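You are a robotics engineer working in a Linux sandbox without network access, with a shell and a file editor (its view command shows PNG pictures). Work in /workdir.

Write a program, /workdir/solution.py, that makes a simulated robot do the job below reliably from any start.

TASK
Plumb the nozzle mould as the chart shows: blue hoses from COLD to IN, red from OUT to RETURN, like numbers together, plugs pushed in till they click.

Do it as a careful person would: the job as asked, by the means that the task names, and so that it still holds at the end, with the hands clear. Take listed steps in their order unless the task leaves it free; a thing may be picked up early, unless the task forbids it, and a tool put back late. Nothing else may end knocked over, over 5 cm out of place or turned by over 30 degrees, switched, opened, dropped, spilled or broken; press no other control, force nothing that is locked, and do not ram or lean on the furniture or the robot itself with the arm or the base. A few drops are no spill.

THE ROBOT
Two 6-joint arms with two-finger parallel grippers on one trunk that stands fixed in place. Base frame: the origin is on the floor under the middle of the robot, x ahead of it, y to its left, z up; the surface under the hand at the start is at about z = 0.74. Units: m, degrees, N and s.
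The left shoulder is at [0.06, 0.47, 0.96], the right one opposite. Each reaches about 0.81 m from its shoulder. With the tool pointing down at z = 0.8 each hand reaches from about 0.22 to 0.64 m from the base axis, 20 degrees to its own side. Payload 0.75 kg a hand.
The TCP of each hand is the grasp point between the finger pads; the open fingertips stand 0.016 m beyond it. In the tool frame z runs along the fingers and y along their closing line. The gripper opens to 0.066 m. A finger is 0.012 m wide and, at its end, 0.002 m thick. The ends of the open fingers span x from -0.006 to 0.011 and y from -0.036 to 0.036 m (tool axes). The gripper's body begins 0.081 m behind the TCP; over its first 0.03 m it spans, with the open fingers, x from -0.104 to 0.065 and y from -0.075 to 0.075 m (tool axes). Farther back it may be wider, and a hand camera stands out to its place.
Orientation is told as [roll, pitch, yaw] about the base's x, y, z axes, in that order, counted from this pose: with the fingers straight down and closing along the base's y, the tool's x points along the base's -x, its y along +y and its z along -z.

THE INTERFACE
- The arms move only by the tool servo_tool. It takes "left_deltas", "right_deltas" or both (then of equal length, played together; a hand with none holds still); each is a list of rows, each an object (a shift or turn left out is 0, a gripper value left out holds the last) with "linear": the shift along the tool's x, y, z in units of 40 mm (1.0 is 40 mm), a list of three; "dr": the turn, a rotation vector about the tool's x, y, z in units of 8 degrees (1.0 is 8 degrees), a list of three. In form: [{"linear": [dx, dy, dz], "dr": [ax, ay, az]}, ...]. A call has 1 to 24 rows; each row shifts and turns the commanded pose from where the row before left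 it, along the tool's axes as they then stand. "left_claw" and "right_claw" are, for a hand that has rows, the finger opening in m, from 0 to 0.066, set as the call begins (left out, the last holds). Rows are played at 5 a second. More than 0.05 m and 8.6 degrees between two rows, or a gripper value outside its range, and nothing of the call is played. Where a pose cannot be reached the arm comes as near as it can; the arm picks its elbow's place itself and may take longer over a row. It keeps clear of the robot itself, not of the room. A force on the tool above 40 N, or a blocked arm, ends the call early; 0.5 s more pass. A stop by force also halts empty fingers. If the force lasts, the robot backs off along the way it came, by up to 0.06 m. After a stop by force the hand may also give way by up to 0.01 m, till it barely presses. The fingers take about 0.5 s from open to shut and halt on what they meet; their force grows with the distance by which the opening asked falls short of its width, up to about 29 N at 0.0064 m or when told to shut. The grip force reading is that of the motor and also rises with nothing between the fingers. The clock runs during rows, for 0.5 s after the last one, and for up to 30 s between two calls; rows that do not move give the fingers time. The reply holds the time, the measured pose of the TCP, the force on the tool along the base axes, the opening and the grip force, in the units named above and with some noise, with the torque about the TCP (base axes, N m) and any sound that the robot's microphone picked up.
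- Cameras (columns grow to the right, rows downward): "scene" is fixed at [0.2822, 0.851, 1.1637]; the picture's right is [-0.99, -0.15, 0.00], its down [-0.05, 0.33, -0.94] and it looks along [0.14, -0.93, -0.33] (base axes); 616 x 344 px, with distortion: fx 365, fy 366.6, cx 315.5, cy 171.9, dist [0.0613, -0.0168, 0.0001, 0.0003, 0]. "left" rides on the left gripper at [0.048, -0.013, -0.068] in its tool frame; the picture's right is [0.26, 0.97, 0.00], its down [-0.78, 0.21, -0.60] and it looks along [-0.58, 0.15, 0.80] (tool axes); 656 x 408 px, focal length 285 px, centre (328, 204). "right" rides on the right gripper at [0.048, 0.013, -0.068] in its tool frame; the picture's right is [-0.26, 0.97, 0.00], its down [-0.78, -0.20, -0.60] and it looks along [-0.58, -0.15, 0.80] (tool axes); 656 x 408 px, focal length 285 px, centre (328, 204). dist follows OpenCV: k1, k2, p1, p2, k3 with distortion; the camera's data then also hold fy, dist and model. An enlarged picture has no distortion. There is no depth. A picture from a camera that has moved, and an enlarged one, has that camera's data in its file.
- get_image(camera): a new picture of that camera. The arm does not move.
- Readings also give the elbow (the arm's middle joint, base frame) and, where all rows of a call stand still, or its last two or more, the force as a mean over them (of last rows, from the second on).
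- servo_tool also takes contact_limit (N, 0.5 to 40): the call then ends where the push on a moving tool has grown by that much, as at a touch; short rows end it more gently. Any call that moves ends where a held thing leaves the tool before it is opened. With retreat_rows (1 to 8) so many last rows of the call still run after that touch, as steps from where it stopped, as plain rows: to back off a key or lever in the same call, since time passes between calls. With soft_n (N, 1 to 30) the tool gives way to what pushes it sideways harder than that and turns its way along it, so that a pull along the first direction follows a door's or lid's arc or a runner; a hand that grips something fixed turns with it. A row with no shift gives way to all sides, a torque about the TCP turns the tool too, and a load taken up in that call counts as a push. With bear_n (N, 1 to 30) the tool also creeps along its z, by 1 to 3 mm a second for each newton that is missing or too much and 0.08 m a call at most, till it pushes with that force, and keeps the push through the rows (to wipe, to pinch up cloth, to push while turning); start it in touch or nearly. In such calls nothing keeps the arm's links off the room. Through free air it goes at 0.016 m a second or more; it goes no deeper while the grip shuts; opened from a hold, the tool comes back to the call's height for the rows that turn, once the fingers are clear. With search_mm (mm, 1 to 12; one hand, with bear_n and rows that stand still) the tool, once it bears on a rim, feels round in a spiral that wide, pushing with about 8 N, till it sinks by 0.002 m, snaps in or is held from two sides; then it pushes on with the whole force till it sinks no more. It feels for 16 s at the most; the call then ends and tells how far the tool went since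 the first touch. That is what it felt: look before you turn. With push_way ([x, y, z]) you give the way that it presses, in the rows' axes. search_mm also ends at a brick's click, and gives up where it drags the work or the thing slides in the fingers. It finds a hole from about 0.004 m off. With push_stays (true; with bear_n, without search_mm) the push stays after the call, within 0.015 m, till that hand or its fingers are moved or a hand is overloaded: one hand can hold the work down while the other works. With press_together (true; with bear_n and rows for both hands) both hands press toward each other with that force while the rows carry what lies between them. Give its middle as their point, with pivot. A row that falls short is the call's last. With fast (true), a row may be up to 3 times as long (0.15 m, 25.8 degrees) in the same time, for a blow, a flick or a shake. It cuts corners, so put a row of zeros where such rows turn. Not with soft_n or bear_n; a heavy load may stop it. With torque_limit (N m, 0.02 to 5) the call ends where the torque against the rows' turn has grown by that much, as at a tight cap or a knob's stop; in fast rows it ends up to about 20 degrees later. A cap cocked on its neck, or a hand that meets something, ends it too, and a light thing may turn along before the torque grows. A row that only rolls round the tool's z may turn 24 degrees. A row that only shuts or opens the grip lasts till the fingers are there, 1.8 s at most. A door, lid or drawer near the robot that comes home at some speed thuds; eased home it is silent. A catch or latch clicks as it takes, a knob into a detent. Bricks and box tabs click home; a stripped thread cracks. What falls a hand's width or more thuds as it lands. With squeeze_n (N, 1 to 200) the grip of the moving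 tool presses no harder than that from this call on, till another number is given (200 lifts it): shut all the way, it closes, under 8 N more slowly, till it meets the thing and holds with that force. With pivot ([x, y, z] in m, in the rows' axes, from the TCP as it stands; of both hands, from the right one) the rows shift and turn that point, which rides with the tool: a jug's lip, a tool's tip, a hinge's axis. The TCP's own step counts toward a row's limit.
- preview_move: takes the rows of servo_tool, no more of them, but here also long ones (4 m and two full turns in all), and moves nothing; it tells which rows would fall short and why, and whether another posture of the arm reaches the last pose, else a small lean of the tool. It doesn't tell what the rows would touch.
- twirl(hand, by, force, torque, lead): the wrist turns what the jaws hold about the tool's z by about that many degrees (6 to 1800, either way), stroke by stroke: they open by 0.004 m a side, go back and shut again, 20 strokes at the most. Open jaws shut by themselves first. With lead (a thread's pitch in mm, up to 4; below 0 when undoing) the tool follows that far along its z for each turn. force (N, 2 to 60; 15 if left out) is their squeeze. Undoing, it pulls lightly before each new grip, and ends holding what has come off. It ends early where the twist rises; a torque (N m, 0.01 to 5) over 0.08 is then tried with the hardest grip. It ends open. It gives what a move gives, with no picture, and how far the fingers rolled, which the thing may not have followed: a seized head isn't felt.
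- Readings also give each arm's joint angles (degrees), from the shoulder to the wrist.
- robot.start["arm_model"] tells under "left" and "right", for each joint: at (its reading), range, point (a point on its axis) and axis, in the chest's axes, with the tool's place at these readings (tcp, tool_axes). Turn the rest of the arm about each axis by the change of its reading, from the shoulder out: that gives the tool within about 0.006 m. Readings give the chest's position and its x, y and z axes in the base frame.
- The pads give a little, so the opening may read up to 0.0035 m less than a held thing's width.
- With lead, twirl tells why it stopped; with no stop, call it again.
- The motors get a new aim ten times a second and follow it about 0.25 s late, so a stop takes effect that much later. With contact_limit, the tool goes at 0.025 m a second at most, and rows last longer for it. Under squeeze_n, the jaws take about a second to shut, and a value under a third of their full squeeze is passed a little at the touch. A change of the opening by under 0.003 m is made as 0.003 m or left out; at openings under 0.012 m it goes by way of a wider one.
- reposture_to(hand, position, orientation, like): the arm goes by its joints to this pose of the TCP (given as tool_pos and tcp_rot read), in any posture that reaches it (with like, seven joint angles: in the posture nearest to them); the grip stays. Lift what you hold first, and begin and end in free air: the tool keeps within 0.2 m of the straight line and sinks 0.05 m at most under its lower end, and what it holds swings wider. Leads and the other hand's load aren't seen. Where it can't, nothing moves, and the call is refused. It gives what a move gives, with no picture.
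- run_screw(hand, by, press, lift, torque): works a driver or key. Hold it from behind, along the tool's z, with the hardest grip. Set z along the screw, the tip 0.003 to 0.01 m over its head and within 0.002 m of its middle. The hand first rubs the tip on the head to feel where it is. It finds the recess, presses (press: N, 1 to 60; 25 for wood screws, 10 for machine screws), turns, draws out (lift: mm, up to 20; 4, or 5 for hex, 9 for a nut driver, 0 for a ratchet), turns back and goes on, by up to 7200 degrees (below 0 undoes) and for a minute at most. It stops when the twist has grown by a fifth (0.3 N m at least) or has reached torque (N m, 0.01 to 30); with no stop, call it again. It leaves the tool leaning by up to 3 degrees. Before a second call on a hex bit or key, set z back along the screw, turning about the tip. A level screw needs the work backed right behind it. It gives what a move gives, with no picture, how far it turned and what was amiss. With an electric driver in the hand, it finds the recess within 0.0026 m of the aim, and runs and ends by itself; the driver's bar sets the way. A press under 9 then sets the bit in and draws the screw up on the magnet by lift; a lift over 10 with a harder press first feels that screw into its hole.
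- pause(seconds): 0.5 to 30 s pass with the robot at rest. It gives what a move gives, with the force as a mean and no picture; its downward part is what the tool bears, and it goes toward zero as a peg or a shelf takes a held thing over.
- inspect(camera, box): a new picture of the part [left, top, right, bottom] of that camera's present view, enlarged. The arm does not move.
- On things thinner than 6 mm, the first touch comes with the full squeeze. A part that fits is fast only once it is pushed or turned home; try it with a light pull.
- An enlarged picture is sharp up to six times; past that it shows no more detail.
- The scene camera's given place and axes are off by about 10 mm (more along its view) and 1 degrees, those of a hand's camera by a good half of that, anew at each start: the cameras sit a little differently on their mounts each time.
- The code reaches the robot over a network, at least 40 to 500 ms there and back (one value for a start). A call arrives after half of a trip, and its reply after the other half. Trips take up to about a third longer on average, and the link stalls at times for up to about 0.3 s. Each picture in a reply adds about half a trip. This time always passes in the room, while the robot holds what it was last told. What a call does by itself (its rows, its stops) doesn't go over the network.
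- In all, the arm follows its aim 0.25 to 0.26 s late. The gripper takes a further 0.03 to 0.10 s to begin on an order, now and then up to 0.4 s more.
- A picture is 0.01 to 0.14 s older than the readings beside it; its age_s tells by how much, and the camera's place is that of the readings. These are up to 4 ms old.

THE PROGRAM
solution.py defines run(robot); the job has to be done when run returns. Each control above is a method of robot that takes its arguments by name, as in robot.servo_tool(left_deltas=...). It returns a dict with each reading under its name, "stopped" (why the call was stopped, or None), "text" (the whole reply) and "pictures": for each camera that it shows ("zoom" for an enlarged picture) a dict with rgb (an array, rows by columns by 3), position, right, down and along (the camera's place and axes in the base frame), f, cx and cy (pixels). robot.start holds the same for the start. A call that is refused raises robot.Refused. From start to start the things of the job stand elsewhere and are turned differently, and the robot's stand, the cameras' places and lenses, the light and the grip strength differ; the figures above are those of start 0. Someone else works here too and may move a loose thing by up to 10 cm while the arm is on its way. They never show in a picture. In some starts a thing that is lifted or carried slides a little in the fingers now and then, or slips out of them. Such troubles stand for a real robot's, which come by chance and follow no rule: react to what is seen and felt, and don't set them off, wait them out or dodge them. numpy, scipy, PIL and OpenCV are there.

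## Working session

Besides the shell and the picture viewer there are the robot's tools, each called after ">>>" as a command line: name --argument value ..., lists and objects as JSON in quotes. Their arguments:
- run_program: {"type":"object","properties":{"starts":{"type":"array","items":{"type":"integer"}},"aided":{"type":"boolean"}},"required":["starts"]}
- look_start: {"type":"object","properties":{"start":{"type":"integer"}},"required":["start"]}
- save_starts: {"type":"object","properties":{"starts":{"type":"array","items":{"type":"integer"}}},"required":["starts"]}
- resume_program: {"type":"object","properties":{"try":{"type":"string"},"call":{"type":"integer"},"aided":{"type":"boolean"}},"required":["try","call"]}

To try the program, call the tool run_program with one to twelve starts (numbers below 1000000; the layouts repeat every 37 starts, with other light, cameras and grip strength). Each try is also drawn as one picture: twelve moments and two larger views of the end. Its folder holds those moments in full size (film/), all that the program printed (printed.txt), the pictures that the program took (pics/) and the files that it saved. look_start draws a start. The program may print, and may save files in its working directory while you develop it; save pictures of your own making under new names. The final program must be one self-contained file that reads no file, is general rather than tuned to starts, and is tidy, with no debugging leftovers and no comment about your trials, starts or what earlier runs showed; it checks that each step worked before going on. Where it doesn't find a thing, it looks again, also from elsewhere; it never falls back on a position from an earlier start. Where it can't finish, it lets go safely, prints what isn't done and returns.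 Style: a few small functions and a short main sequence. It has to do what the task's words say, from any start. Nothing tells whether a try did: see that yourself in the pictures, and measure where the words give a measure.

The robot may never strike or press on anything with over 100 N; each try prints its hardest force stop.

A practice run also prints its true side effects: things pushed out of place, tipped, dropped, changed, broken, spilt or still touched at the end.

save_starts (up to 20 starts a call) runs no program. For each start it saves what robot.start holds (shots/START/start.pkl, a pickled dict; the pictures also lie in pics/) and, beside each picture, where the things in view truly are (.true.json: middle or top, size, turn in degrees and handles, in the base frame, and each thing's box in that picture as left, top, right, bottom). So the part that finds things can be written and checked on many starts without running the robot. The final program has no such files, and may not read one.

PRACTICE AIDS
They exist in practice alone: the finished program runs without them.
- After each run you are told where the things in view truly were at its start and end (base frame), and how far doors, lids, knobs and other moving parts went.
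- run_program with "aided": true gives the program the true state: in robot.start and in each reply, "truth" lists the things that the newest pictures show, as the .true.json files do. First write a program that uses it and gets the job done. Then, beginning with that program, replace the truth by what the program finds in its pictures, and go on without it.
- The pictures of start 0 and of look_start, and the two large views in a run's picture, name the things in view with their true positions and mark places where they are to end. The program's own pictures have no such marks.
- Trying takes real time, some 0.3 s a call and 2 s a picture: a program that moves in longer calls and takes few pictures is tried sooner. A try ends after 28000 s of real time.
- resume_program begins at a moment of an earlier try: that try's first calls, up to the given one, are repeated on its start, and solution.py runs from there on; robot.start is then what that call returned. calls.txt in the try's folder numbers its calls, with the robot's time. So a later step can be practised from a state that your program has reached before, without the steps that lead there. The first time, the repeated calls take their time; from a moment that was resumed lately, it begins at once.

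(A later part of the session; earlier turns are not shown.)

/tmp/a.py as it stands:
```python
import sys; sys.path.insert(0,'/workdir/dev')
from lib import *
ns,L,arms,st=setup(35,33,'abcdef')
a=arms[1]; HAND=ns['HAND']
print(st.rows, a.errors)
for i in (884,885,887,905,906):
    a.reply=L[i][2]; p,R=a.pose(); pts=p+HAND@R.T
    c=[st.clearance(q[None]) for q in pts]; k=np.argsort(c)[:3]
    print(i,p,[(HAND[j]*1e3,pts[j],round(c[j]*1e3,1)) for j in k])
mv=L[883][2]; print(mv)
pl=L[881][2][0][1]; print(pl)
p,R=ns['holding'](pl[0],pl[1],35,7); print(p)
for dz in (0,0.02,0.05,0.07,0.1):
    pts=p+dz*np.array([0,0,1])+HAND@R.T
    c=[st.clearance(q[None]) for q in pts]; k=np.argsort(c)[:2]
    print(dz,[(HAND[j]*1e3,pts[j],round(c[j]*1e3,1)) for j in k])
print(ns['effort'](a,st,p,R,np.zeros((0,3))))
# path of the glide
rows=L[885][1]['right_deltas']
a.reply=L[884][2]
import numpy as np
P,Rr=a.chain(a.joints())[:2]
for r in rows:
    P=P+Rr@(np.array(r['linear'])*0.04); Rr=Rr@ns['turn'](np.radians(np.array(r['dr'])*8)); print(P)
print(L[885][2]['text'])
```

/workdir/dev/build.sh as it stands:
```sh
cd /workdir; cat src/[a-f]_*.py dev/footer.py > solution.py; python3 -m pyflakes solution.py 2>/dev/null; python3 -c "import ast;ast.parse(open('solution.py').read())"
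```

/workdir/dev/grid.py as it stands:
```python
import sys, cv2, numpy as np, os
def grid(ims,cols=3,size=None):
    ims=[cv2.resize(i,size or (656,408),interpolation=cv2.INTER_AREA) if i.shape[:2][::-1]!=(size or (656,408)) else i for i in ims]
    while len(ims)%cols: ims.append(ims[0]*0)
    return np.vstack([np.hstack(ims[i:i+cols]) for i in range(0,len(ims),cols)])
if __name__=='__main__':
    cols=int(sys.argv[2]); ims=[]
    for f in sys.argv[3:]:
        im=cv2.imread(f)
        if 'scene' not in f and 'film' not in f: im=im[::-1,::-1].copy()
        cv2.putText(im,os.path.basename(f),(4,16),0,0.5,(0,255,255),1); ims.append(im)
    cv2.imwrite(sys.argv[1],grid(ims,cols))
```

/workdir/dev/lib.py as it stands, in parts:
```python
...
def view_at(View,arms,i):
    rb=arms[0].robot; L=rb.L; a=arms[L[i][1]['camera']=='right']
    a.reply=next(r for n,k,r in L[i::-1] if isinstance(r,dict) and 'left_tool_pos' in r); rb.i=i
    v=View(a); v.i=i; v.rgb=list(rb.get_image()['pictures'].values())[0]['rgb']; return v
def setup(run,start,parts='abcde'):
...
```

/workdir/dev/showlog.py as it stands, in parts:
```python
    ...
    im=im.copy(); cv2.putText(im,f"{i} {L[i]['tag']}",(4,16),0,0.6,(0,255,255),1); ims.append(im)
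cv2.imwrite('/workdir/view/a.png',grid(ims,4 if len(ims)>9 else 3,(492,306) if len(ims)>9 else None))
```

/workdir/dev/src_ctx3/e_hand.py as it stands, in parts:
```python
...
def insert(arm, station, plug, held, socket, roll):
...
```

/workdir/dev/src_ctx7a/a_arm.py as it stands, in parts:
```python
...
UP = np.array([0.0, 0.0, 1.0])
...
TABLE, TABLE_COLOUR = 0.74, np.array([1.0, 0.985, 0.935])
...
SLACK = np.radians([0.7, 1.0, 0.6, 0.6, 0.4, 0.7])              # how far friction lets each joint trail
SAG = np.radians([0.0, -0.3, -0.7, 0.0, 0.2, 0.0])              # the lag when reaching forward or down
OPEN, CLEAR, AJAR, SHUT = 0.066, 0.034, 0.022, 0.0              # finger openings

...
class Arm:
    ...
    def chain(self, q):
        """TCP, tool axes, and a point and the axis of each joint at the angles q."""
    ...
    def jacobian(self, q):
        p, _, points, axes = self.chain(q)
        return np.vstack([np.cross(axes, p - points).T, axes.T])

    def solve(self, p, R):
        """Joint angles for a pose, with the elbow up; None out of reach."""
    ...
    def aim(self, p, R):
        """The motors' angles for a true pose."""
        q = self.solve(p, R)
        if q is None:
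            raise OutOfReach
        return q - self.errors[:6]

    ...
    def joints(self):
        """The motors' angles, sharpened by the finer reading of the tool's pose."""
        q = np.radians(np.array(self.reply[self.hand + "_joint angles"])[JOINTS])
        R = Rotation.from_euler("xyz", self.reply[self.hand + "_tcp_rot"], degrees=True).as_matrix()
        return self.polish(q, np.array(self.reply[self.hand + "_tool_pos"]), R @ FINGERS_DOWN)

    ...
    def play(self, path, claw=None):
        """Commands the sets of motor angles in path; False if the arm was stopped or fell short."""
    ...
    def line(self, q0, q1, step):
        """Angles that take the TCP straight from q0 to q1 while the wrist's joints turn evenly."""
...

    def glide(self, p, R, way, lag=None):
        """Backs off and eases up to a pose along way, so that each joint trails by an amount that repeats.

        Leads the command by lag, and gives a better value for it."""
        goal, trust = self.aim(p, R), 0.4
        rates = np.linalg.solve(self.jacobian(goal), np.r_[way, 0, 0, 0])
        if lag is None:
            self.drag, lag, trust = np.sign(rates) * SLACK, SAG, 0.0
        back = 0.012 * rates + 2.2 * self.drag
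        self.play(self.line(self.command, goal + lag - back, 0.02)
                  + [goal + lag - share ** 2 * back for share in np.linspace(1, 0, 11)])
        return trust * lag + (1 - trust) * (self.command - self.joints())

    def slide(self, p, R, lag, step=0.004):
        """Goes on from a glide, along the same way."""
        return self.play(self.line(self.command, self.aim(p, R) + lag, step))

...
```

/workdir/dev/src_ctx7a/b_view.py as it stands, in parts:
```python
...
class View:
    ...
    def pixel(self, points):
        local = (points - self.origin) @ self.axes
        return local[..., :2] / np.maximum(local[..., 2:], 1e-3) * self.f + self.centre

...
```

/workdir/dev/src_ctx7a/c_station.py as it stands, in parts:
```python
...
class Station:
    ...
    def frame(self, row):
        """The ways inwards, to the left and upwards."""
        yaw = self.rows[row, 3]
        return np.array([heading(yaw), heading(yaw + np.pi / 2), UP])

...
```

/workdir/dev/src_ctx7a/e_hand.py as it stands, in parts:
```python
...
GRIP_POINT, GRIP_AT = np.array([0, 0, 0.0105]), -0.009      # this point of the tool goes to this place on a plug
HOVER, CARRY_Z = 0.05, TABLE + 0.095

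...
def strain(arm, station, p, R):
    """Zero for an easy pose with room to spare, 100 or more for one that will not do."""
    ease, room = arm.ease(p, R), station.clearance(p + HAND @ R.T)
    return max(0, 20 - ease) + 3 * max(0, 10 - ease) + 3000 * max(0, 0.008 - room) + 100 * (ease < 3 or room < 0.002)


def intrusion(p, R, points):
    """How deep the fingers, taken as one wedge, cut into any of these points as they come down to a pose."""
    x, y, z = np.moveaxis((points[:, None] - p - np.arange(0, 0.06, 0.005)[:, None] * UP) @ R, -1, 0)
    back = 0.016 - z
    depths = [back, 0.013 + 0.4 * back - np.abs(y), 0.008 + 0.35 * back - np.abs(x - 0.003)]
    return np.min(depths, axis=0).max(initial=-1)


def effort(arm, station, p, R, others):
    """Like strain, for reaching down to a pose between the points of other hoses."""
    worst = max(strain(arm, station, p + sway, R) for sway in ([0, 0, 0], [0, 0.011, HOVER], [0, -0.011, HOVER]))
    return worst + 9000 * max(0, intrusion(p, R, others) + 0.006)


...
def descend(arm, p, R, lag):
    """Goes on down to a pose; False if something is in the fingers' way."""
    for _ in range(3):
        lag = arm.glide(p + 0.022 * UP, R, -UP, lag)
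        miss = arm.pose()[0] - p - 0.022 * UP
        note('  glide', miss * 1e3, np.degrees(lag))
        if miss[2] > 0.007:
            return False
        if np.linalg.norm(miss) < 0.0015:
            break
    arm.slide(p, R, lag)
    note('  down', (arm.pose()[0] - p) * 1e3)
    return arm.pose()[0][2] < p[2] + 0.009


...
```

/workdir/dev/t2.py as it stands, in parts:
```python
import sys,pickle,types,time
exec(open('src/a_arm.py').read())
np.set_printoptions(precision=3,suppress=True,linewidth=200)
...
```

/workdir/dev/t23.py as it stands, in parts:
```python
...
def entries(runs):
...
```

```bash
cd /workdir; awk '$1>=851 && $1 ~ /^[0-9]+$/' runs/035_start3/notes.txt | cut -c1-150 | head -90; cat > /tmp/b.py <<'EOF'
import sys; sys.path.insert(0,'/workdir/dev')
from t23 import *
E=entries([35])
np.set_printoptions(precision=1)
for hand in ('left','right'):
  for s in sorted({e['s'] for e in E}):
    G=[e for e in E if e['s']==s and e['hand']==hand and e['snap']]
    if G: print(hand,s,'held y',np.array([e['held'][1] for e in G]),'deep y',np.array([np.median([p[1][1] for p in e['push'][1:4]]) for e in G]),'z',np.array([e['push'][1][1][2] for e in G]))
EOF
python3 /tmp/b.py
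```

```text
851 MOVE 2 [ 0.482 -0.476  0.748] (3, 2) right 20 0 0
855 hover 0.99 [-1.7 -0.9  2. ] [ 480.5 -477.4  749.8]
857   glide [-0.4  0.7 -0.4] [-0.1 -0.2 -0.  -0.4 -0.1  0.5]
859   down [-1.9 -0.5  2. ]
861   grip 14.6 33.4 [-7.7 -0.7 15.7]
865 look 0.83 [ 1.  -3.3 -1.2] [ 0.3 -0.8  0.8]
866 socket 1.0 [-1.1 -1.   1.3]
867 strain 18 2
869   glide [-2.   0.2 -0.4] [-0.2 -0.2 -0.9  0.4  0.3 -0.5]
871   enter [ 0.7 -0.1 -0.5]
873   push 5 0 [ 0.8 -0.1 -0.5] [ 0.1 -0.3] [-9.3, -0.5, 4.0]  
875   push 9 0 [ 1.  -0.1 -0.5] [ 0.3 -0.4] [-15.6, -0.1, 2.3]  
879 look 0.85 [ 0.   0.2 -0.1] [-0.   0.2 -0.1]
880 socket 1.0 [ 0.1 -0.  -0.4]
881 strain 18 2
883   glide [-2.3 -0.1 -0.2] [-0.2 -0.2 -0.9  0.4  0.3 -0.4]
885   enter [ 0.6  0.2 -0.5]
887   push 5 0 [ 0.8  0.2 -0.5] [ 0.1 -0.5] [-10.5, -0.7, 5.2]  
889   push 9 0 [ 0.8  0.2 -0.5] [ 0.  -0.5] [-16.4, -0.4, 2.2]  
893 look 0.84 [-0.1 -0.2 -0.1] [-0.1  0.1 -0.2]
894 socket 1.0 [-0.2 -0.1 -0.4]
895 strain 18 2
897   glide [-2.9  0.7 -0.7] [-0.3 -0.3 -0.8  0.5  0.2 -0.7]
899   glide [-1.6  0.1  1.1] [-0.2 -0.2 -0.7  0.3  0.  -0.4]
901   glide [-2.3 -0.6  0. ] [-0.2 -0.2 -0.8  0.5  0.1 -0.6]
903   enter [ 0.9 -0.4 -0.8]
905   push 5 0 [ 1.2 -0.4 -0.6] [ 0.2 -0.3] [-14.5, -0.8, 2.9]  
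907   push 9 0 [ 1.4 -0.4 -0.4] [ 0.1 -0.3] [-17.6, -0.3, 4.9]  
911 look 0.86 [-0.3 -0.   0.5] [-0.1  0.1 -0.2]
912 socket 1.0 [ 0.1  0.  -0.6]
913 strain 19 1
915   glide [-0.9  1.7  0.9] [-0.4 -0.3 -0.8  0.9  0.1 -1.1]
917   glide [-2.  -0.6 -0.3] [-0.3 -0.3 -0.9  0.8  0.2 -0.8]
919   enter [ 1.8 -0.5 -0.1]
921   push 5 0 [ 2.9 -0.2  0.1] [ 0.1 -0.1] [-9.2, -1.0, 2.3]  
923   push 9 0 [ 3.5 -0.4 -0. ] [ 0.4 -0.1] [-15.1, -0.3, 1.7]  
925   push 12 0 [ 4.6 -0.3  0. ] [ 0.4 -0. ] [-19.5, -0.8, 1.0]  
927   push 14 0 [ 7.2 -0.4  0.2] [0.1 0.1] [-18.1, -0.9, -1.3]  
929   push 16 0 [ 8.3 -0.5  0.2] [0.1 0. ] [-24.1, -0.8, 0.8]  
931   push 18 0 [ 8.9 -0.5 -0. ] [-0.  -0.3] [-24.1, -1.5, 2.0]  
933   push 20 0 [ 9.2 -0.6  0. ] [-0.  -0.3] [-28.2, -1.4, 1.8]  
935   push 21 0 [ 9.7 -0.6  0.1] [ 0.1 -0.1] [-24.6, 0.6, 2.6]  
937   push 22 0 [ 9.8 -0.7 -0. ] [-0.1 -0.1] [-30.3, -0.9, 3.9]  
939   push 23 0 [13.7 -0.4  0.6] [-0.   0.5] [-19.8, 0.0, -1.9] snap 
941 DONE home
left 1 held y [-0.3 -0.4 -0.1  1.  -0.3] deep y [-0.2  0.5  0.4  1.  -0.1] z [-0.1 -0.2 -0.  -0.  -0.4]
left 3 held y [-0.3 -0.5  0.   0.1 -0.3] deep y [0.5 0.2 0.3 0.4 0. ] z [-0.2 -0.  -0.4 -0.2  0.1]
left 6 held y [-0.6 -0.4 -0.6 -0.3 -0.3] deep y [-0.1 -0.  -0.2  0.1 -0. ] z [ 0.1 -0.1 -0.3 -0.2 -0.4]
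left 8 held y [0.2 0.6 0.  0.4 0.7 0.5] deep y [0.8 0.3 0.9 0.2 0.3 0.1] z [-0.2 -0.3 -0.1 -0.3 -0.3 -0.1]
left 18 held y [-0.6 -0.5 -0.4 -0.4] deep y [-0.2 -0.2  0.  -0.1] z [-0.2 -0.1 -0.5 -0.2]
left 22 held y [-1.1 -0.6 -0.6] deep y [0.3 0.8 1.2] z [-0.4 -0.5 -0.4]
left 33 held y [-0.9 -0.8 -0.8 -0.5 -0.5 -0.6] deep y [-0.1  0.1  0.4  0.2  0.1 -0.2] z [-0.4  0.  -0.3 -0.3  0.  -0.3]
left 36 held y [ 0.9  0.3 -0.1  1.1  0.5] deep y [ 0.9  0.7 -0.5  0.4  0. ] z [-0.1 -0.2  0.4 -0.5 -0.4]
right 1 held y [-0.6 -0.6 -0.9 -0.7 -0.8 -0.1 -0.9] deep y [-0.4 -0.3 -0.5 -0.4 -0.1  0.1 -0.1] z [-0.2 -0.   0.1 -0.2 -0.2 -0.3 -0.2]
right 3 held y [-3.2 -3.1 -3.  -3.3 -3.3 -3.5 -3.5] deep y [-0.1  0.2  0.2 -0.1 -0.2 -0.2 -0.4] z [ 0.2  0.1  0.1  0.  -0.   0.3 -0. ]
right 6 held y [-1.4 -1.6 -1.1 -1.2 -1.5 -1.1 -1.3] deep y [-0.5 -0.7 -0.3 -0.3 -0.4 -0.   0. ] z [-0.1  0.1  0.3  0.2 -0.1  0.5 -0.1]
right 8 held y [ 0.3  0.3  0.1 -0.1 -0.  -0.2] deep y [ 0.   0.2  0.2  0.  -0.  -0.2] z [ 0.1  0.  -0.2 -0.1 -0.3 -0.3]
right 18 held y [-0.5 -0.2 -0.1 -0.1 -0.2  0.3  0.1 -0.2] deep y [-0.5 -0.3 -0.2  0.  -0.3 -0.1  0.2 -0.3] z [-0.2 -0.3 -0.1 -0.3  0.1 -0.2 -0.3 -0.3]
right 22 held y [-0.7 -0.6 -0.7 -0.2 -0.8 -0.5 -0.6 -0.6 -0.8] deep y [-0.6 -0.3 -0.1  0.3 -0.3 -0.4 -0.4 -0.3 -0.3] z [ 0.3 -0.1  0.1  0.3 -0.1  0.3 -0.2  0.1 -0.3]
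right 33 held y [-0.5 -0.3 -0.7 -0.9 -0.9 -0.5] deep y [-0.2 -0.  -0.3 -0.4 -0.5  0. ] z [-1.   0.1  0.2 -0.6  0.6 -0.3]
right 36 held y [2.1 2.1 2.  2.1 1.8 1.9 1.7] deep y [ 0.2  0.2  0.5  0.4  0.2  0.1 -0.4] z [-0.4 -0.1 -1.  -0.2 -0.1 -0.8 -0.3]
```

```bash
cd /workdir; python3 - <<'EOF'
p='src/a_arm.py'
s=open(p).read()
old=s[s.index("    def glide(self"):s.index("    def slide(self")]
new='''    def rates(self, q, way):
        """How the joints turn for a shift of the tool along way."""
        return np.linalg.solve(self.jacobian(q), np.r_[way, 0, 0, 0])

    def run_up(self, p, R, way):
        """The true pose that a first glide backs off to."""
        q = self.solve(p, R)
        if q is None:
            return p, R
        rates = self.rates(q, way)
        return self.chain(q - 0.012 * rates - 2.2 * np.sign(rates) * SLACK)[:2]

    def glide(self, p, R, way, lag=None):
        """Backs off and eases up to a pose along way, so that each joint trails by an amount that repeats.

        Leads the command by lag, and gives a better value for it."""
        goal, trust = self.aim(p, R), 0.4
        rates = self.rates(goal, way)
        if lag is None:
            self.drag, lag, trust = np.sign(rates) * SLACK, SAG, 0.0
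        back = RUN_UP * rates + DRAG_UP * self.drag
        self.play(self.line(self.command, goal + lag - back, 0.02)
                  + [goal + lag - share ** 2 * back for share in np.linspace(1, 0, 11)])
        return trust * lag + (1 - trust) * (self.command - self.joints())

'''
new=new.replace("q - 0.012 * rates - 2.2 * np.sign(rates) * SLACK","q - RUN_UP * rates - SLACKS * np.sign(rates) * SLACK").replace("DRAG_UP","SLACKS")
s=s.replace(old,new)
old2="OPEN, CLEAR, AJAR, SHUT ="
s=s.replace(old2,"RUN_UP, SLACKS = 0.012, 2.2                                     # a glide backs off this far, plus so many slacks\n"+old2,1)
open(p,'w').write(s)
p='src/e_hand.py'
s=open(p).read()
s=s.replace("HOVER, CARRY_Z = 0.05, TABLE + 0.095","HOVER, LOW, CARRY_Z = 0.05, 0.022, TABLE + 0.095            # two heights over a grasp, and one for carrying")
old="""    worst = max(strain(arm, station, p + sway, R) for sway in ([0, 0, 0], [0, 0.011, HOVER], [0, -0.011, HOVER]))
    return worst + 9000 * max(0, intrusion(p, R, others) + 0.006)
"""
new="""    poses = (p, R), (p + HOVER * UP, R), arm.run_up(p + LOW * UP, R, -UP)
    return max(strain(arm, station, *pose) for pose in poses) + 9000 * max(0, intrusion(p, R, others) + 0.006)
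"""
assert old in s
s=s.replace(old,new).replace("p + 0.022 * UP, R, -UP, lag","p + LOW * UP, R, -UP, lag").replace("- p - 0.022 * UP","- p - LOW * UP")
open(p,'w').write(s)
EOF
sed -i 's/^print(ns\[.effort.\].*/print(ns["effort"](a,st,p,R,np.zeros((0,3))), a.run_up(p+[0,0,0.05],R,np.array([0,0,-1.]))[0], a.run_up(p+[0,0,0.022],R,np.array([0,0,-1.]))[0]); sys.exit()/' /tmp/a.py; python3 /tmp/a.py | tail -1; cat dev/t20.py
```

```text
17.96998175944428 [ 0.4817 -0.3919  0.8419] [ 0.4662 -0.399   0.8026]
"plan offline from a logged scan"
from lib import *
run,start=sys.argv[1:3]; ns,L,arms,st=setup(run,start,'abcdef'); ns['REC']=types.SimpleNamespace(log=[]); ns['note']=lambda *a:print('  ',*a); globals().update(ns); ims=[]
use=[int(a) for a in sys.argv[3].split(',')]
for want in map(int,sys.argv[4:]):
    i,idx=min(scans(L),key=lambda s:abs(s[0]-want)); col=L[i][2][0]
    st.filled={}
    for n,k,r in L[:i]:
        if n=='note' and k=='MOVE': sock=r[2]
        if n=='note' and k=='DONE' and r[0]: st.filled[sock]=True
    V=[view_at(View,arms,j) for j in idx]; sc=Scan(V,col,st); t0=time.time()
    P=[Plug(col,m,a,s) for m,a,s in L[i+1][2] if s]+sc.plugs(); inner=1 if col=='blue' else 2
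    H=list(sc.hoses(P,sum((inner^1,n) not in st.filled for n in range(3)),np.array([0,1 if col=='blue' else -1,0])))
    free=[(inner,n) for n in range(3) if (inner,n) not in st.filled]
    opts=[(h,s) for h in H for s in free if not h.far.socket] if free else [(h,partner(h.far.socket)) for h in H if h.far.socket]
    t1=time.time(); F=foresight(st,opts); best={}
    for (h,s),f in zip(opts,F):
        o=obstacles(st,H,h); c=min(holds(st,h.plug,s,o),key=lambda c:c[0],default=None)
        print('    ',(h.plug.middle*1e3).round(),'hidden'*h.plug.hidden,s,'burial',round(f),'doubt',round(h.doubt),'under',h.under,'intr',round(1e3*intrusion(*holding(h.plug.middle,h.plug.axis,24,0),o)),c and (round(c[0]),c[1][0].hand,c[1][1:]))
        if c and not h.plug.hidden: best[h]=1
    t2=time.time(); T=[]
    for h in dict(opts):
        if h not in best: 
            tg=sorted(tugs(st,h,obstacles(st,H,h)),key=lambda t:t[0]); T+=tg[:1]
            for c,a,s,g in tg[:2]: print('    tug',len(tg),round(c),a.hand,(s[0]*1e3).round(),((g[0]-s[0])*1e3).round(),np.degrees(rotvec(g[1]@s[1].T)).round())
    print('   times',round(t1-t0,1),round(t2-t1,1),round(time.time()-t2,1))
    for v in [V[u] for u in use]:
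        im=v.rgb.copy(); line=lambda pts,c,w=1: cv2.polylines(im,[np.int32(v.pixel(np.array(pts))*16)],False,c,w,cv2.LINE_AA,4)
        for h,c in zip(H,((255,255,0),(0,255,0),(255,0,255),(0,255,255))): line(h.course,c); cv2.circle(im,tuple(np.int32(v.pixel(h.plug.middle)).tolist()),4,(0,0,0) if h.plug.hidden else (255,255,255),-1)
        for s in st.filled: line(st.arc(s),(255,255,255))
        for c,a,s,g in T:
            p,q=(x[0]+x[1]@GRIP_POINT for x in (s,g)); line([p,q],(0,0,0),2); cv2.circle(im,tuple(np.int32(v.pixel(p)).tolist()),4,(0,255,0),-1)
        ims.append(upright(im,f'{start} {i}'))
show(ims,len(use))
```

```bash
cd /workdir; ls runs | sed 's/_start/ /' | awk '{print $2, $1}' | sort -n -k1,1 -k2,2 | awk '{a[$1]=$2} END{for(k in a) printf "%s:%s ", k, a[k]}'; echo; ls shots | wc -l; ls shots/0
```

```text
0:034 1:035 2:028 3:035 4:028 5:029 6:035 7:028 8:035 9:032 10:028 11:032 12:029 13:028 14:032 15:029 16:029 17:032 18:035 19:032 20:032 21:032 22:035 23:033 24:033 25:033 26:033 27:033 28:033 29:033 30:034 31:034 32:034 33:035 34:034 35:034 36:035 
37
pics
start.pkl
```

```bash
cd /workdir; python3 - <<'EOF'
p='src/a_arm.py'
s=open(p).read()
s=s.replace("rates = self.rates(goal, way)","rates = self.rates(goal + self.errors[:6], way)")
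open(p,'w').write(s)
p='src/e_hand.py'
s=open(p).read()
old="""    poses = (p, R), (p + HOVER * UP, R), arm.run_up(p + LOW * UP, R, -UP)
"""
new="""    back, tilted = arm.run_up(p + HOVER * UP, R, -UP)
    poses = (p, R), (p + HOVER * UP, R), (back - (HOVER - LOW) * UP, tilted)
"""
assert old in s
s=s.replace(old,new)
open(p,'w').write(s)
EOF
python3 /tmp/a.py | tail -1; cd dev; python3 t20.py 35 33 3 880; cat > /tmp/c.py <<'EOF'
import sys; sys.path.insert(0,'/workdir/dev')
from lib import *
import os
# effort of the moves that were made, under the new model
for run in (32,33,34,35):
    for d in sorted(glob.glob(f'/workdir/runs/{run:03d}_start*')):
        s=int(d.split('start')[-1]); ns,L,arms,st=setup(run,s,'abcdef'); out=[]
        for i,(n,k,r) in enumerate(L):
            if n=='note' and k=='plugs': P=r if isinstance(r,list) else r[0]; allp=(locals().get('allp') or [])[-12:]+list(P)
            if n=='note' and k=='MOVE':
                a=arms[r[3]=='right']; c=[q for q in allp if np.allclose(q[0],r[1])]
                if not c: continue
                e=ns['effort'](a,st,*ns['holding'](c[-1][0],c[-1][1],r[4],r[5]),np.zeros((0,3)))
                if e>15: out.append((i,r[2],round(e)))
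        print(run,s,out)
EOF
python3 /tmp/c.py
```

```text
125.57349656808552 [ 0.4817 -0.3919  0.8419] [ 0.4662 -0.399   0.8026]
32 11 []
32 14 []
32 17 [(909, (3, 2), 17)]
32 18 [(249, (2, 2), 19)]
32 19 []
32 20 []
32 21 []
32 9 []
33 22 []
33 23 []
33 24 []
33 25 []
33 26 [(87, (2, 2), 15), (454, (2, 0), 27)]
33 27 []
33 28 []
33 29 [(320, (1, 0), 16), (393, (1, 1), 18)]
34 0 []
34 30 []
34 31 []
34 32 []
34 33 [(906, (3, 2), 127), (931, (3, 2), 128)]
34 34 []
34 35 []
34 36 []
35 1 []
35 18 []
35 22 [(300, (2, 2), 20)]
35 3 []
35 33 [(883, (3, 2), 126), (904, (3, 2), 126)]
35 36 []
35 6 [(318, (1, 1), 23)]
35 8 []Traceback (most recent call last):
  File "/workdir/dev/t20.py", line 12, in <module>
    P=[Plug(col,m,a,s) for m,a,s in L[i+1][2] if s]+sc.plugs(); inner=1 if col=='blue' else 2
                           ^^^^^
ValueError: not enough values to unpack (expected 3, got 2)
```

```bash
cd /workdir/dev; cat > /tmp/d.py <<'EOF'
import sys; sys.path.insert(0,'/workdir/dev')
from lib import *
R={0:34,1:35,2:28,3:35,4:28,5:29,6:35,7:28,8:35,9:32,10:28,11:32,12:29,13:28,14:32,15:29,16:29,17:32,18:35,19:32,20:32,21:32,22:35,23:33,24:33,25:33,26:33,27:33,28:33,29:33,30:34,31:34,32:34,33:35,34:34,35:34,36:35}
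rows=[]
for s,run in R.items():
    ns,L,arms,st=setup(run,s,'abc'); end=[i for i,(n,k,r) in enumerate(L) if n=='note' and k=='cal'][0]
    V=[view_at(ns['View'],arms,i) for i,(n,k,r) in enumerate(L[:end]) if n=='inspect']
    strip=[]
    for row in range(4):
        f=st.frame(row); c=st.rows[row,:3]
        u,w=np.meshgrid(np.linspace(0.072,-0.072,230),np.linspace(0.045,0.008,48))
        P=c+u[...,None]*f[1]+w[...,None]*f[2]+0.004*f[0]
        best=None
        for v in V:
            px=v.pixel(P)
            if px.min()<0 or (px.max((0,1))>v.size).any(): continue
            area=np.linalg.norm(px[0,115]-px[-1,115])*min(np.linalg.norm(px[24,0]-px[24,-1]),1e9)
            if best is None or area>best[0]: best=(area,v,px)
        strip.append(cv2.remap(best[1].rgb[...,::-1].copy(),np.float32(best[2]),None,cv2.INTER_CUBIC) if best else np.zeros((48,230,3),np.uint8))
    im=np.hstack([np.zeros((48,30,3),np.uint8)]+strip); cv2.putText(im,str(s),(2,30),0,0.55,(0,255,255),1); rows.append(im)
rows.append(rows[0]*0)
cv2.imwrite('/workdir/view/a.png',np.hstack([np.vstack(rows[:19]),np.vstack(rows[19:])]))
EOF
python3 /tmp/d.py
```

```text
(no output)
```

View /workdir/view/a.png

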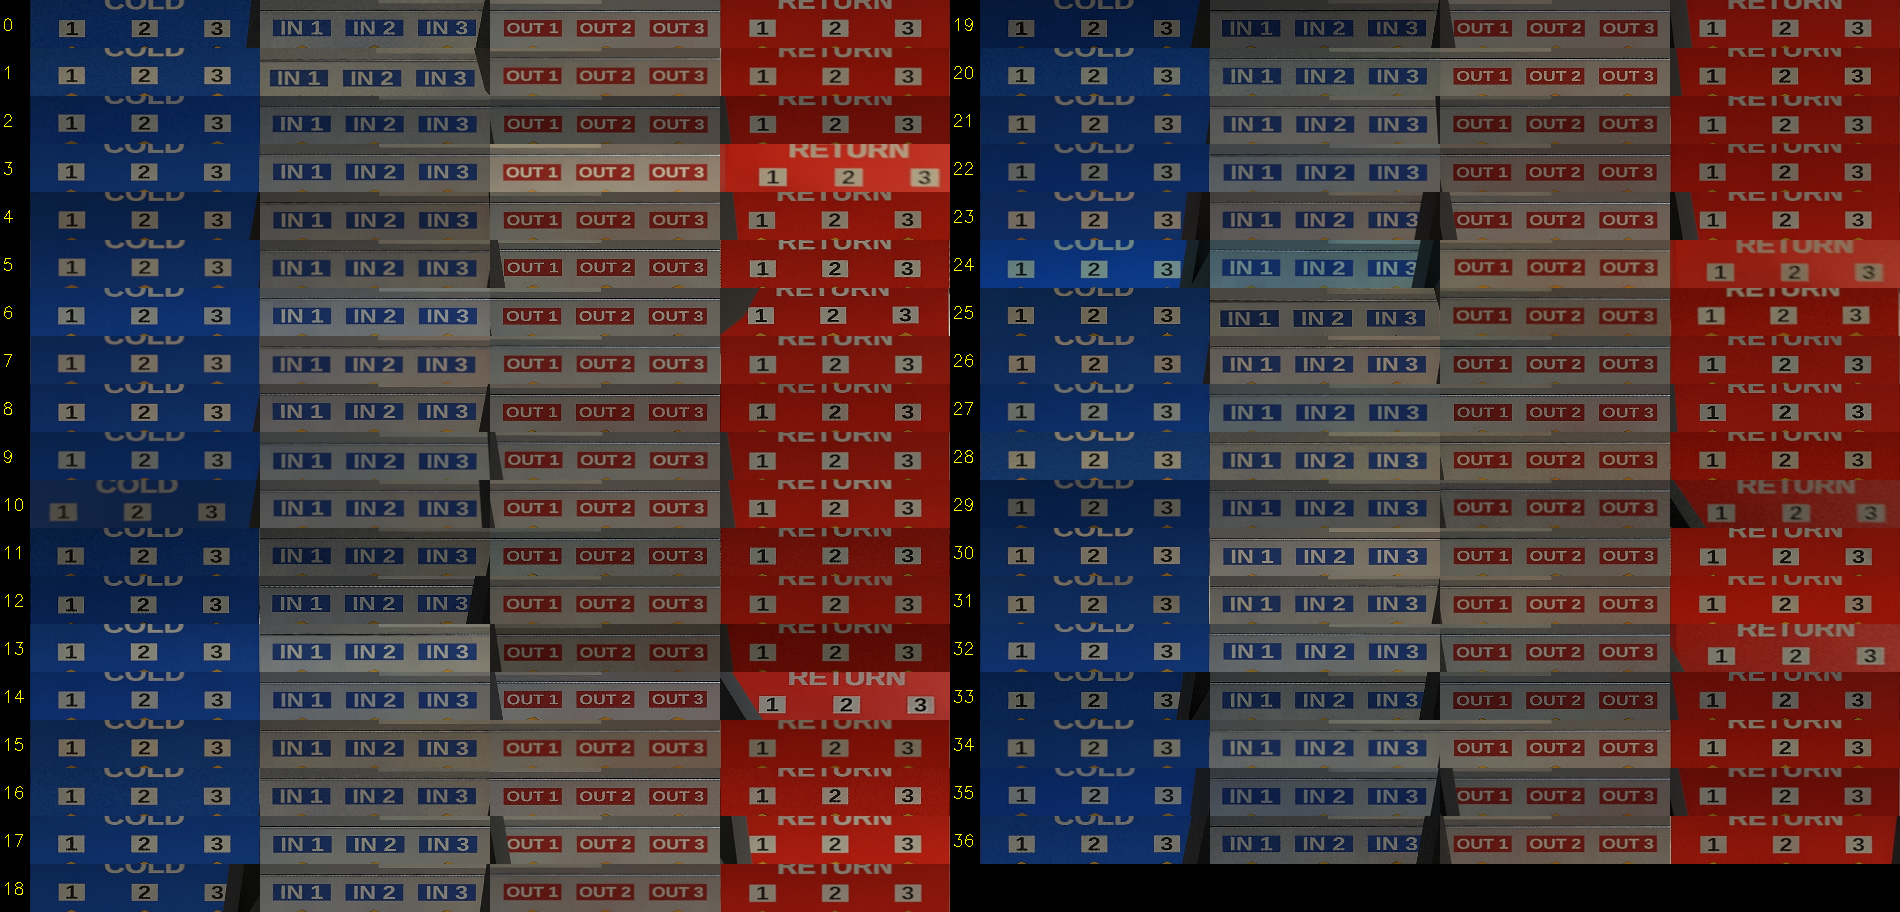

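```bash
cd /workdir; sh dev/build.sh; sed -i 's/for m,a,s in L\[i+1\]\[2\] if s/for m,a,s in L[i+1][2][0] if s/' dev/t20.py
```

```text
(no output)
```

>>> run_program --starts '[39,41,42,44,47,49,50,52]' --aided false

```text
start 39: the program ran to its end; ended at 1053 s after 608 calls; force stops 0; side effects: none; picture: runs/036_start39/film.png
truly, at the start (base frame, m): blue hose middle [0.286, 0.193, 0.745]; blue hose plug middle [0.383, 0.354, 0.748], turned -60.0 degrees; blue hose plug middle [0.318, 0.009, 0.748], turned -142.0 degrees; blue hose middle [0.467, 0.258, 0.75]; blue hose plug middle [0.586, 0.402, 0.748], turned -68.0 degrees; blue hose plug middle [0.47, 0.071, 0.748], turned -150.0 degrees; blue hose middle [0.41, 0.12, 0.745]; blue hose plug middle [0.452, 0.303, 0.748], turned -41.0 degrees; blue hose plug middle [0.499, -0.045, 0.748], turned -123.0 degrees; red hose middle [0.38, -0.354, 0.748]; red hose plug middle [0.491, -0.212, 0.748], turned -70.0 degrees; red hose plug middle [0.42, -0.527, 0.748], turned -133.0 degrees; red hose middle [0.393, -0.293, 0.752]; red hose plug middle [0.366, -0.105, 0.748], turned -19.0 degrees; red hose plug middle [0.529, -0.428, 0.748], turned -110.0 degrees; red hose middle [0.391, -0.317, 0.745]
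truly, at the end (base frame, m): blue hose middle [0.453, 0.086, 0.784]; blue hose plug middle [0.545, 0.21, 0.79], turned -90.0 degrees; blue hose plug middle [0.545, -0.038, 0.79], turned -90.0 degrees; blue hose middle [0.453, 0.176, 0.777]; blue hose plug middle [0.545, 0.3, 0.79], turned -91.0 degrees; blue hose plug middle [0.545, 0.053, 0.79], turned -92.0 degrees; blue hose middle [0.453, 0.132, 0.78]; blue hose plug middle [0.545, 0.255, 0.79], turned -91.0 degrees; blue hose plug middle [0.545, 0.008, 0.79], turned -91.0 degrees; red hose middle [0.452, -0.296, 0.779]; red hose plug middle [0.545, -0.173, 0.79], turned -90.0 degrees; red hose plug middle [0.544, -0.42, 0.79], turned -90.0 degrees; red hose middle [0.456, -0.243, 0.784]; red hose plug middle [0.545, -0.127, 0.79], turned -90.0 degrees; red hose plug middle [0.545, -0.375, 0.79], turned -90.0 degrees; red hose middle [0.454, -0.206, 0.774]
calls 911 real 793 cpu 140

start 41: the program ran to its end; ended at 955 s after 569 calls; force stops 0; side effects: none; picture: runs/036_start41/film.png
truly, at the start (base frame, m): blue hose middle [0.37, 0.139, 0.752]; blue hose plug middle [0.403, 0.322, 0.748], turned -39.0 degrees; blue hose plug middle [0.464, -0.023, 0.748], turned -121.0 degrees; blue hose middle [0.281, 0.041, 0.745]; blue hose plug middle [0.349, 0.216, 0.748], turned -50.0 degrees; blue hose plug middle [0.346, -0.135, 0.748], turned -131.0 degrees; blue hose middle [0.373, 0.051, 0.745]; blue hose plug middle [0.446, 0.224, 0.748], turned -52.0 degrees; blue hose plug middle [0.431, -0.127, 0.748], turned -134.0 degrees; red hose middle [0.303, -0.387, 0.75]; red hose plug middle [0.448, -0.272, 0.748], turned -81.0 degrees; red hose plug middle [0.281, -0.57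, 0.748], turned -157.0 degrees; red hose middle [0.298, -0.395, 0.745]; red hose plug middle [0.346, -0.214, 0.748], turned -43.0 degrees; red hose plug middle [0.384, -0.559, 0.748], turned -122.0 degrees; red hose middle [0.357, -0.393, 0.745]
truly, at the end (base frame, m): blue hose middle [0.403, 0.078, 0.787]; blue hose plug middle [0.495, 0.2, 0.79], turned -91.0 degrees; blue hose plug middle [0.495, -0.047, 0.79], turned -91.0 degrees; blue hose middle [0.403, -0.014, 0.78]; blue hose plug middle [0.495, 0.11, 0.79], turned -90.0 degrees; blue hose plug middle [0.495, -0.137, 0.79], turned -90.0 degrees; blue hose middle [0.404, 0.031, 0.776]; blue hose plug middle [0.495, 0.155, 0.79], turned -90.0 degrees; blue hose plug middle [0.495, -0.093, 0.79], turned -90.0 degrees; red hose middle [0.402, -0.396, 0.784]; red hose plug middle [0.495, -0.273, 0.79], turned -89.0 degrees; red hose plug middle [0.495, -0.52, 0.79], turned -90.0 degrees; red hose middle [0.403, -0.307, 0.78]; red hose plug middle [0.495, -0.183, 0.79], turned -90.0 degrees; red hose plug middle [0.495, -0.43, 0.79], turned -90.0 degrees; red hose middle [0.403, -0.351, 0.777]
calls 854 real 739 cpu 131

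start 42: the program ran to its end; ended at 1209 s after 642 calls; force stops 2, the hardest at 40 N; side effects: none; picture: runs/036_start42/film.png
truly, at the start (base frame, m): blue hose middle [0.383, 0.255, 0.745]; blue hose plug middle [0.43, 0.436, 0.748], turned -43.0 degrees; blue hose plug middle [0.467, 0.087, 0.748], turned -125.0 degrees; blue hose middle [0.289, 0.151, 0.745]; blue hose plug middle [0.314, 0.344, 0.748], turned -29.0 degrees; blue hose plug middle [0.372, -0.022, 0.748], turned -127.0 degrees; blue hose middle [0.363, 0.241, 0.748]; blue hose plug middle [0.479, 0.382, 0.748], turned -69.0 degrees; blue hose plug middle [0.396, 0.068, 0.748], turned -133.0 degrees; red hose middle [0.349, -0.332, 0.752]; red hose plug middle [0.446, -0.17, 0.748], turned -60.0 degrees; red hose plug middle [0.38, -0.515, 0.748], turned -142.0 degrees; red hose middle [0.291, -0.276, 0.745]; red hose plug middle [0.362, -0.103, 0.748], turned -51.0 degrees; red hose plug middle [0.351, -0.454, 0.748], turned -133.0 degrees; red hose middle [0.358, -0.268, 0.745]
truly, at the end (base frame, m): blue hose middle [0.404, 0.176, 0.776]; blue hose plug middle [0.495, 0.3, 0.79], turned -91.0 degrees; blue hose plug middle [0.495, 0.053, 0.79], turned -90.0 degrees; blue hose middle [0.403, 0.086, 0.783]; blue hose plug middle [0.495, 0.21, 0.79], turned -90.0 degrees; blue hose plug middle [0.495, -0.037, 0.79], turned -90.0 degrees; blue hose middle [0.403, 0.132, 0.78]; blue hose plug middle [0.495, 0.255, 0.79], turned -91.0 degrees; blue hose plug middle [0.495, 0.008, 0.79], turned -91.0 degrees; red hose middle [0.403, -0.298, 0.787]; red hose plug middle [0.495, -0.173, 0.79], turned -90.0 degrees; red hose plug middle [0.495, -0.42,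 0.79], turned -90.0 degrees; red hose middle [0.403, -0.206, 0.778]; red hose plug middle [0.495, -0.083, 0.79], turned -90.0 degrees; red hose plug middle [0.495, -0.33, 0.79], turned -90.0 degrees; red hose middle [0.404, -0.251, 0.774]
calls 965 real 852 cpu 150

start 44: the program ran to its end; ended at 1314 s after 760 calls; force stops 0; side effects: none; picture: runs/036_start44/film.png
truly, at the start (base frame, m): blue hose middle [0.369, 0.215, 0.752]; blue hose plug middle [0.429, 0.392, 0.748], turned -47.0 degrees; blue hose plug middle [0.44, 0.042, 0.748], turned -129.0 degrees; blue hose middle [0.29, 0.08, 0.745]; blue hose plug middle [0.345, 0.259, 0.748], turned -46.0 degrees; blue hose plug middle [0.366, -0.092, 0.748], turned -128.0 degrees; blue hose middle [0.382, 0.128, 0.745]; blue hose plug middle [0.422, 0.312, 0.748], turned -41.0 degrees; blue hose plug middle [0.472, -0.036, 0.748], turned -123.0 degrees; red hose middle [0.235, -0.348, 0.745]; red hose plug middle [0.289, -0.169, 0.748], turned -45.0 degrees; red hose plug middle [0.312, -0.519, 0.748], turned -127.0 degrees; red hose middle [0.3, -0.341, 0.745]; red hose plug middle [0.36, -0.163, 0.748], turned -47.0 degrees; red hose plug middle [0.371, -0.514, 0.748], turned -129.0 degrees; red hose middle [0.395, -0.266, 0.745]
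truly, at the end (base frame, m): blue hose middle [0.402, 0.127, 0.786]; blue hose plug middle [0.495, 0.25, 0.79], turned -90.0 degrees; blue hose plug middle [0.495, 0.003, 0.79], turned -91.0 degrees; blue hose middle [0.403, 0.035, 0.779]; blue hose plug middle [0.495, 0.16, 0.79], turned -90.0 degrees; blue hose plug middle [0.495, -0.087, 0.79], turned -90.0 degrees; blue hose middle [0.403, 0.081, 0.775]; blue hose plug middle [0.494, 0.205, 0.79], turned -90.0 degrees; blue hose plug middle [0.495, -0.042, 0.79], turned -90.0 degrees; red hose middle [0.401, -0.296, 0.78]; red hose plug middle [0.495, -0.178, 0.79], turned -89.0 degrees; red hose plug middle [0.494, -0.424, 0.79], turned -96.0 degrees; red hose middle [0.454, -0.298, 0.795]; red hose plug middle [0.494, -0.134, 0.79], turned -84.0 degrees; red hose plug middle [0.493, -0.381, 0.79], turned -84.0 degrees; red hose middle [0.403, -0.345, 0.777]
calls 1121 real 1007 cpu 204

start 47: the program ran to its end; ended at 1446 s after 879 calls; force stops 0; side effects: none; picture: runs/036_start47/film.png
truly, at the start (base frame, m): blue hose middle [0.246, -0.027, 0.743]; blue hose plug middle [0.293, 0.154, 0.748], turned -43.0 degrees; blue hose plug middle [0.329, -0.195, 0.748], turned -125.0 degrees; blue hose middle [0.394, 0.118, 0.748]; blue hose plug middle [0.415, 0.296, 0.748], turned -40.0 degrees; blue hose plug middle [0.518, -0.014, 0.748], turned -105.0 degrees; blue hose middle [0.415, 0.052, 0.745]; blue hose plug middle [0.453, 0.235, 0.748], turned -39.0 degrees; blue hose plug middle [0.512, -0.104, 0.748], turned -116.0 degrees; red hose middle [0.363, -0.442, 0.747]; red hose plug middle [0.461, -0.281, 0.748], turned -59.0 degrees; red hose plug middle [0.396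, -0.625, 0.748], turned -141.0 degrees; red hose middle [0.258, -0.33, 0.744]; red hose plug middle [0.288, -0.15, 0.758], turned -42.0 degrees; red hose plug middle [0.366, -0.476, 0.748], turned -112.0 degrees; red hose middle [0.403, -0.312, 0.745]
truly, at the end (base frame, m): blue hose middle [0.453, 0.075, 0.782]; blue hose plug middle [0.545, 0.2, 0.79], turned -90.0 degrees; blue hose plug middle [0.545, -0.048, 0.79], turned -89.0 degrees; blue hose middle [0.453, -0.014, 0.778]; blue hose plug middle [0.545, -0.138, 0.79], turned -90.0 degrees; blue hose middle [0.454, 0.031, 0.774]; blue hose plug middle [0.544, -0.093, 0.79], turned -90.0 degrees; red hose middle [0.452, -0.395, 0.78]; red hose plug middle [0.545, -0.273, 0.79], turned -89.0 degrees; red hose plug middle [0.545, -0.52, 0.79], turned -91.0 degrees; red hose middle [0.35, -0.22, 0.765]; red hose plug middle [0.545, -0.183, 0.79], turned -91.0 degrees; red hose plug middle [0.216, -0.286, 0.662], turned 166.0 degrees; red hose middle [0.454, -0.351, 0.776]; red hose plug middle [0.545, -0.228, 0.79], turned -89.0 degrees; red hose plug middle [0.545, -0.475, 0.79], turned -90.0 degrees
Not done: no plug has clicked into RETURN 1.
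calls 1215 real 969 cpu 168

start 49: the program ran to its end; ended at 901 s after 545 calls; force stops 0; side effects: none; picture: runs/036_start49/film.png
truly, at the start (base frame, m): blue hose middle [0.429, 0.269, 0.749]; blue hose plug middle [0.487, 0.448, 0.748], turned -46.0 degrees; blue hose plug middle [0.503, 0.097, 0.748], turned -128.0 degrees; blue hose middle [0.301, 0.164, 0.745]; blue hose plug middle [0.4, 0.323, 0.748], turned -60.0 degrees; blue hose plug middle [0.332, -0.021, 0.748], turned -142.0 degrees; blue hose middle [0.41, 0.177, 0.745]; blue hose plug middle [0.467, 0.356, 0.748], turned -46.0 degrees; blue hose plug middle [0.485, 0.005, 0.748], turned -128.0 degrees; red hose middle [0.244, -0.259, 0.743]; red hose plug middle [0.301, -0.08, 0.748], turned -46.0 degrees; red hose plug middle [0.319, -0.431, 0.748], turned -128.0 degrees; red hose middle [0.428, -0.358, 0.745]; red hose plug middle [0.484, -0.184, 0.748], turned -49.0 degrees; red hose plug middle [0.518, -0.517, 0.748], turned -119.0 degrees; red hose middle [0.424, -0.229, 0.748]
truly, at the end (base frame, m): blue hose middle [0.453, 0.176, 0.782]; blue hose plug middle [0.544, 0.3, 0.79], turned -90.0 degrees; blue hose plug middle [0.545, 0.053, 0.79], turned -91.0 degrees; blue hose middle [0.453, 0.086, 0.783]; blue hose plug middle [0.544, 0.21, 0.79], turned -91.0 degrees; blue hose plug middle [0.545, -0.038, 0.79], turned -89.0 degrees; blue hose middle [0.453, 0.132, 0.775]; blue hose plug middle [0.545, 0.255, 0.79], turned -90.0 degrees; blue hose plug middle [0.545, 0.008, 0.79], turned -92.0 degrees; red hose middle [0.452, -0.207, 0.783]; red hose plug middle [0.545, -0.083, 0.79], turned -89.0 degrees; red hose plug middle [0.545,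 -0.33, 0.79], turned -90.0 degrees; red hose middle [0.454, -0.296, 0.777]; red hose plug middle [0.545, -0.173, 0.79], turned -90.0 degrees; red hose plug middle [0.545, -0.42, 0.79], turned -90.0 degrees; red hose middle [0.452, -0.251, 0.78]
calls 828 real 686 cpu 122

start 50: the program ran to its end; ended at 1075 s after 566 calls; force stops 0; side effects: none; picture: runs/036_start50/film.png
truly, at the start (base frame, m): blue hose middle [0.3, 0.16, 0.752]; blue hose plug middle [0.337, 0.336, 0.748], turned -45.0 degrees; blue hose plug middle [0.408, 0.016, 0.748], turned -110.0 degrees; blue hose middle [0.317, 0.193, 0.747]; blue hose plug middle [0.431, 0.338, 0.748], turned -69.0 degrees; blue hose plug middle [0.34, 0.01, 0.748], turned -142.0 degrees; blue hose middle [0.324, 0.113, 0.745]; blue hose plug middle [0.418, 0.276, 0.748], turned -58.0 degrees; blue hose plug middle [0.362, -0.069, 0.748], turned -138.0 degrees; red hose middle [0.274, -0.386, 0.745]; red hose plug middle [0.384, -0.232, 0.748], turned -62.0 degrees; red hose plug middle [0.292, -0.57, 0.748], turned -143.0 degrees; red hose middle [0.258, -0.314, 0.748]; red hose plug middle [0.34, -0.152, 0.748], turned -60.0 degrees; red hose plug middle [0.317, -0.49, 0.748], turned -133.0 degrees; red hose middle [0.252, -0.27, 0.749]
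truly, at the end (base frame, m): blue hose middle [0.353, 0.126, 0.782]; blue hose plug middle [0.445, 0.25, 0.79], turned -91.0 degrees; blue hose plug middle [0.445, 0.002, 0.79], turned -90.0 degrees; blue hose middle [0.354, 0.081, 0.778]; blue hose plug middle [0.445, 0.205, 0.79], turned -90.0 degrees; blue hose plug middle [0.445, -0.043, 0.79], turned -90.0 degrees; blue hose middle [0.354, 0.036, 0.774]; blue hose plug middle [0.445, 0.16, 0.79], turned -90.0 degrees; blue hose plug middle [0.445, -0.087, 0.79], turned -91.0 degrees; red hose middle [0.355, -0.347, 0.775]; red hose plug middle [0.445, -0.223, 0.79], turned -90.0 degrees; red hose plug middle [0.445, -0.47, 0.79], turned -89.0 degrees; red hose middle [0.353, -0.302, 0.779]; red hose plug middle [0.445, -0.178, 0.79], turned -90.0 degrees; red hose plug middle [0.445, -0.425, 0.79], turned -90.0 degrees; red hose middle [0.352, -0.257, 0.787]
calls 847 real 781 cpu 125

start 52: the program ran to its end; ended at 1049 s after 598 calls; force stops 0; side effects: none; picture: runs/036_start52/film.png
truly, at the start (base frame, m): blue hose middle [0.344, 0.361, 0.747]; blue hose plug middle [0.402, 0.533, 0.748], turned -52.0 degrees; blue hose plug middle [0.43, 0.198, 0.748], turned -123.0 degrees; blue hose middle [0.308, 0.265, 0.749]; blue hose plug middle [0.395, 0.43, 0.748], turned -56.0 degrees; blue hose plug middle [0.357, 0.087, 0.748], turned -135.0 degrees; blue hose middle [0.371, 0.262, 0.745]; blue hose plug middle [0.43, 0.439, 0.748], turned -46.0 degrees; blue hose plug middle [0.448, 0.094, 0.748], turned -124.0 degrees; red hose middle [0.346, -0.274, 0.748]; red hose plug middle [0.448, -0.115, 0.748], turned -60.0 degrees; red hose plug middle [0.37, -0.459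, 0.748], turned -143.0 degrees; red hose middle [0.277, -0.196, 0.747]; red hose plug middle [0.344, -0.026, 0.748], turned -51.0 degrees; red hose plug middle [0.358, -0.355, 0.748], turned -118.0 degrees; red hose middle [0.355, -0.212, 0.745]
truly, at the end (base frame, m): blue hose middle [0.404, 0.275, 0.778]; blue hose plug middle [0.495, 0.4, 0.79], turned -90.0 degrees; blue hose plug middle [0.495, 0.152, 0.79], turned -90.0 degrees; blue hose middle [0.403, 0.186, 0.781]; blue hose plug middle [0.495, 0.31, 0.79], turned -90.0 degrees; blue hose plug middle [0.495, 0.062, 0.79], turned -90.0 degrees; blue hose middle [0.404, 0.232, 0.774]; blue hose plug middle [0.495, 0.355, 0.79], turned -90.0 degrees; blue hose plug middle [0.495, 0.108, 0.79], turned -91.0 degrees; red hose middle [0.403, -0.195, 0.778]; red hose plug middle [0.495, -0.073, 0.79], turned -90.0 degrees; red hose plug middle [0.495, -0.32, 0.79], turned -90.0 degrees; red hose middle [0.402, -0.107, 0.782]; red hose plug middle [0.495, 0.017, 0.79], turned -89.0 degrees; red hose plug middle [0.494, -0.23, 0.79], turned -89.0 degrees; red hose middle [0.404, -0.152, 0.774]
calls 909 real 815 cpu 137
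```

```bash
cd /workdir; python3 dev/sumr.py 36; python3 dev/t24.py 36 | tail -n +5; python3 dev/t23.py 36 | tail -n +12
```

```text
39 : 10 20 22 21 11 12 02 01 00 30 32 {807 TUG 128} p6.1 {835 TUG 157} p5.4 31
41 : 11 12 22 21 20 10 01 02 00 31 30 32
42 : 22 21 [239 20 e0 f g19 None3] 11 10 12 20 02 01 00 31 30 [853 32 e1 f lR None3] 32
44 : <69 b5 m66> 22 <167 b5 m66> [209 12 e3 f23  home] 11 10 [468 21 e0 f  None3] 21 20 01 02 00 30 <890 r3 m47> 32 <969 r1 m0> {998 TUG 87} p8.4 {1027 TUG 156} p4.6 31
47 : 22 21 11 12 20 10 02 01 00 31 [761 30 e0 f  None3] 32 {856 TUG 63} p5.1 <884 r1 m0>
49 : 22 21 20 11 10 12 01 00 02 30 31 32
50 : 12 22 21 20 11 10 02 01 00 30 31 32
52 : [92 11 e1 f26  home] 10 21 22 12 20 02 01 00 31 30 32
36 42 239 (2, 0) 20 -7 19.1 [-10.7   0.3  17.5] grip 0 
36 47 761 (3, 0) 20 -7 14.6 [-6.7  2.4 16.7] seen -15 
4 0 0
36 42 867 (3, 2) r 20 -12 n 1 0.92 1.0 [-8.2 -0.  14.7] [ 1.7 -0.1 -0.6] [ 5.  -0.1  1.1] 5
36 44 225 (1, 2) r 25 0 n 1 0.85 1.0 [-6.4  0.7 15.4] [ 0.5  1.1 -0.4] [ 1.   0.5 -0.7] 2
36 44 241 (1, 2) r 25 0 n 2 0.81 1.0 [-6.5  0.7 15.6] [ 1.  -0.3 -0.8] [ 1.4 -0.4 -0.8] 2
```

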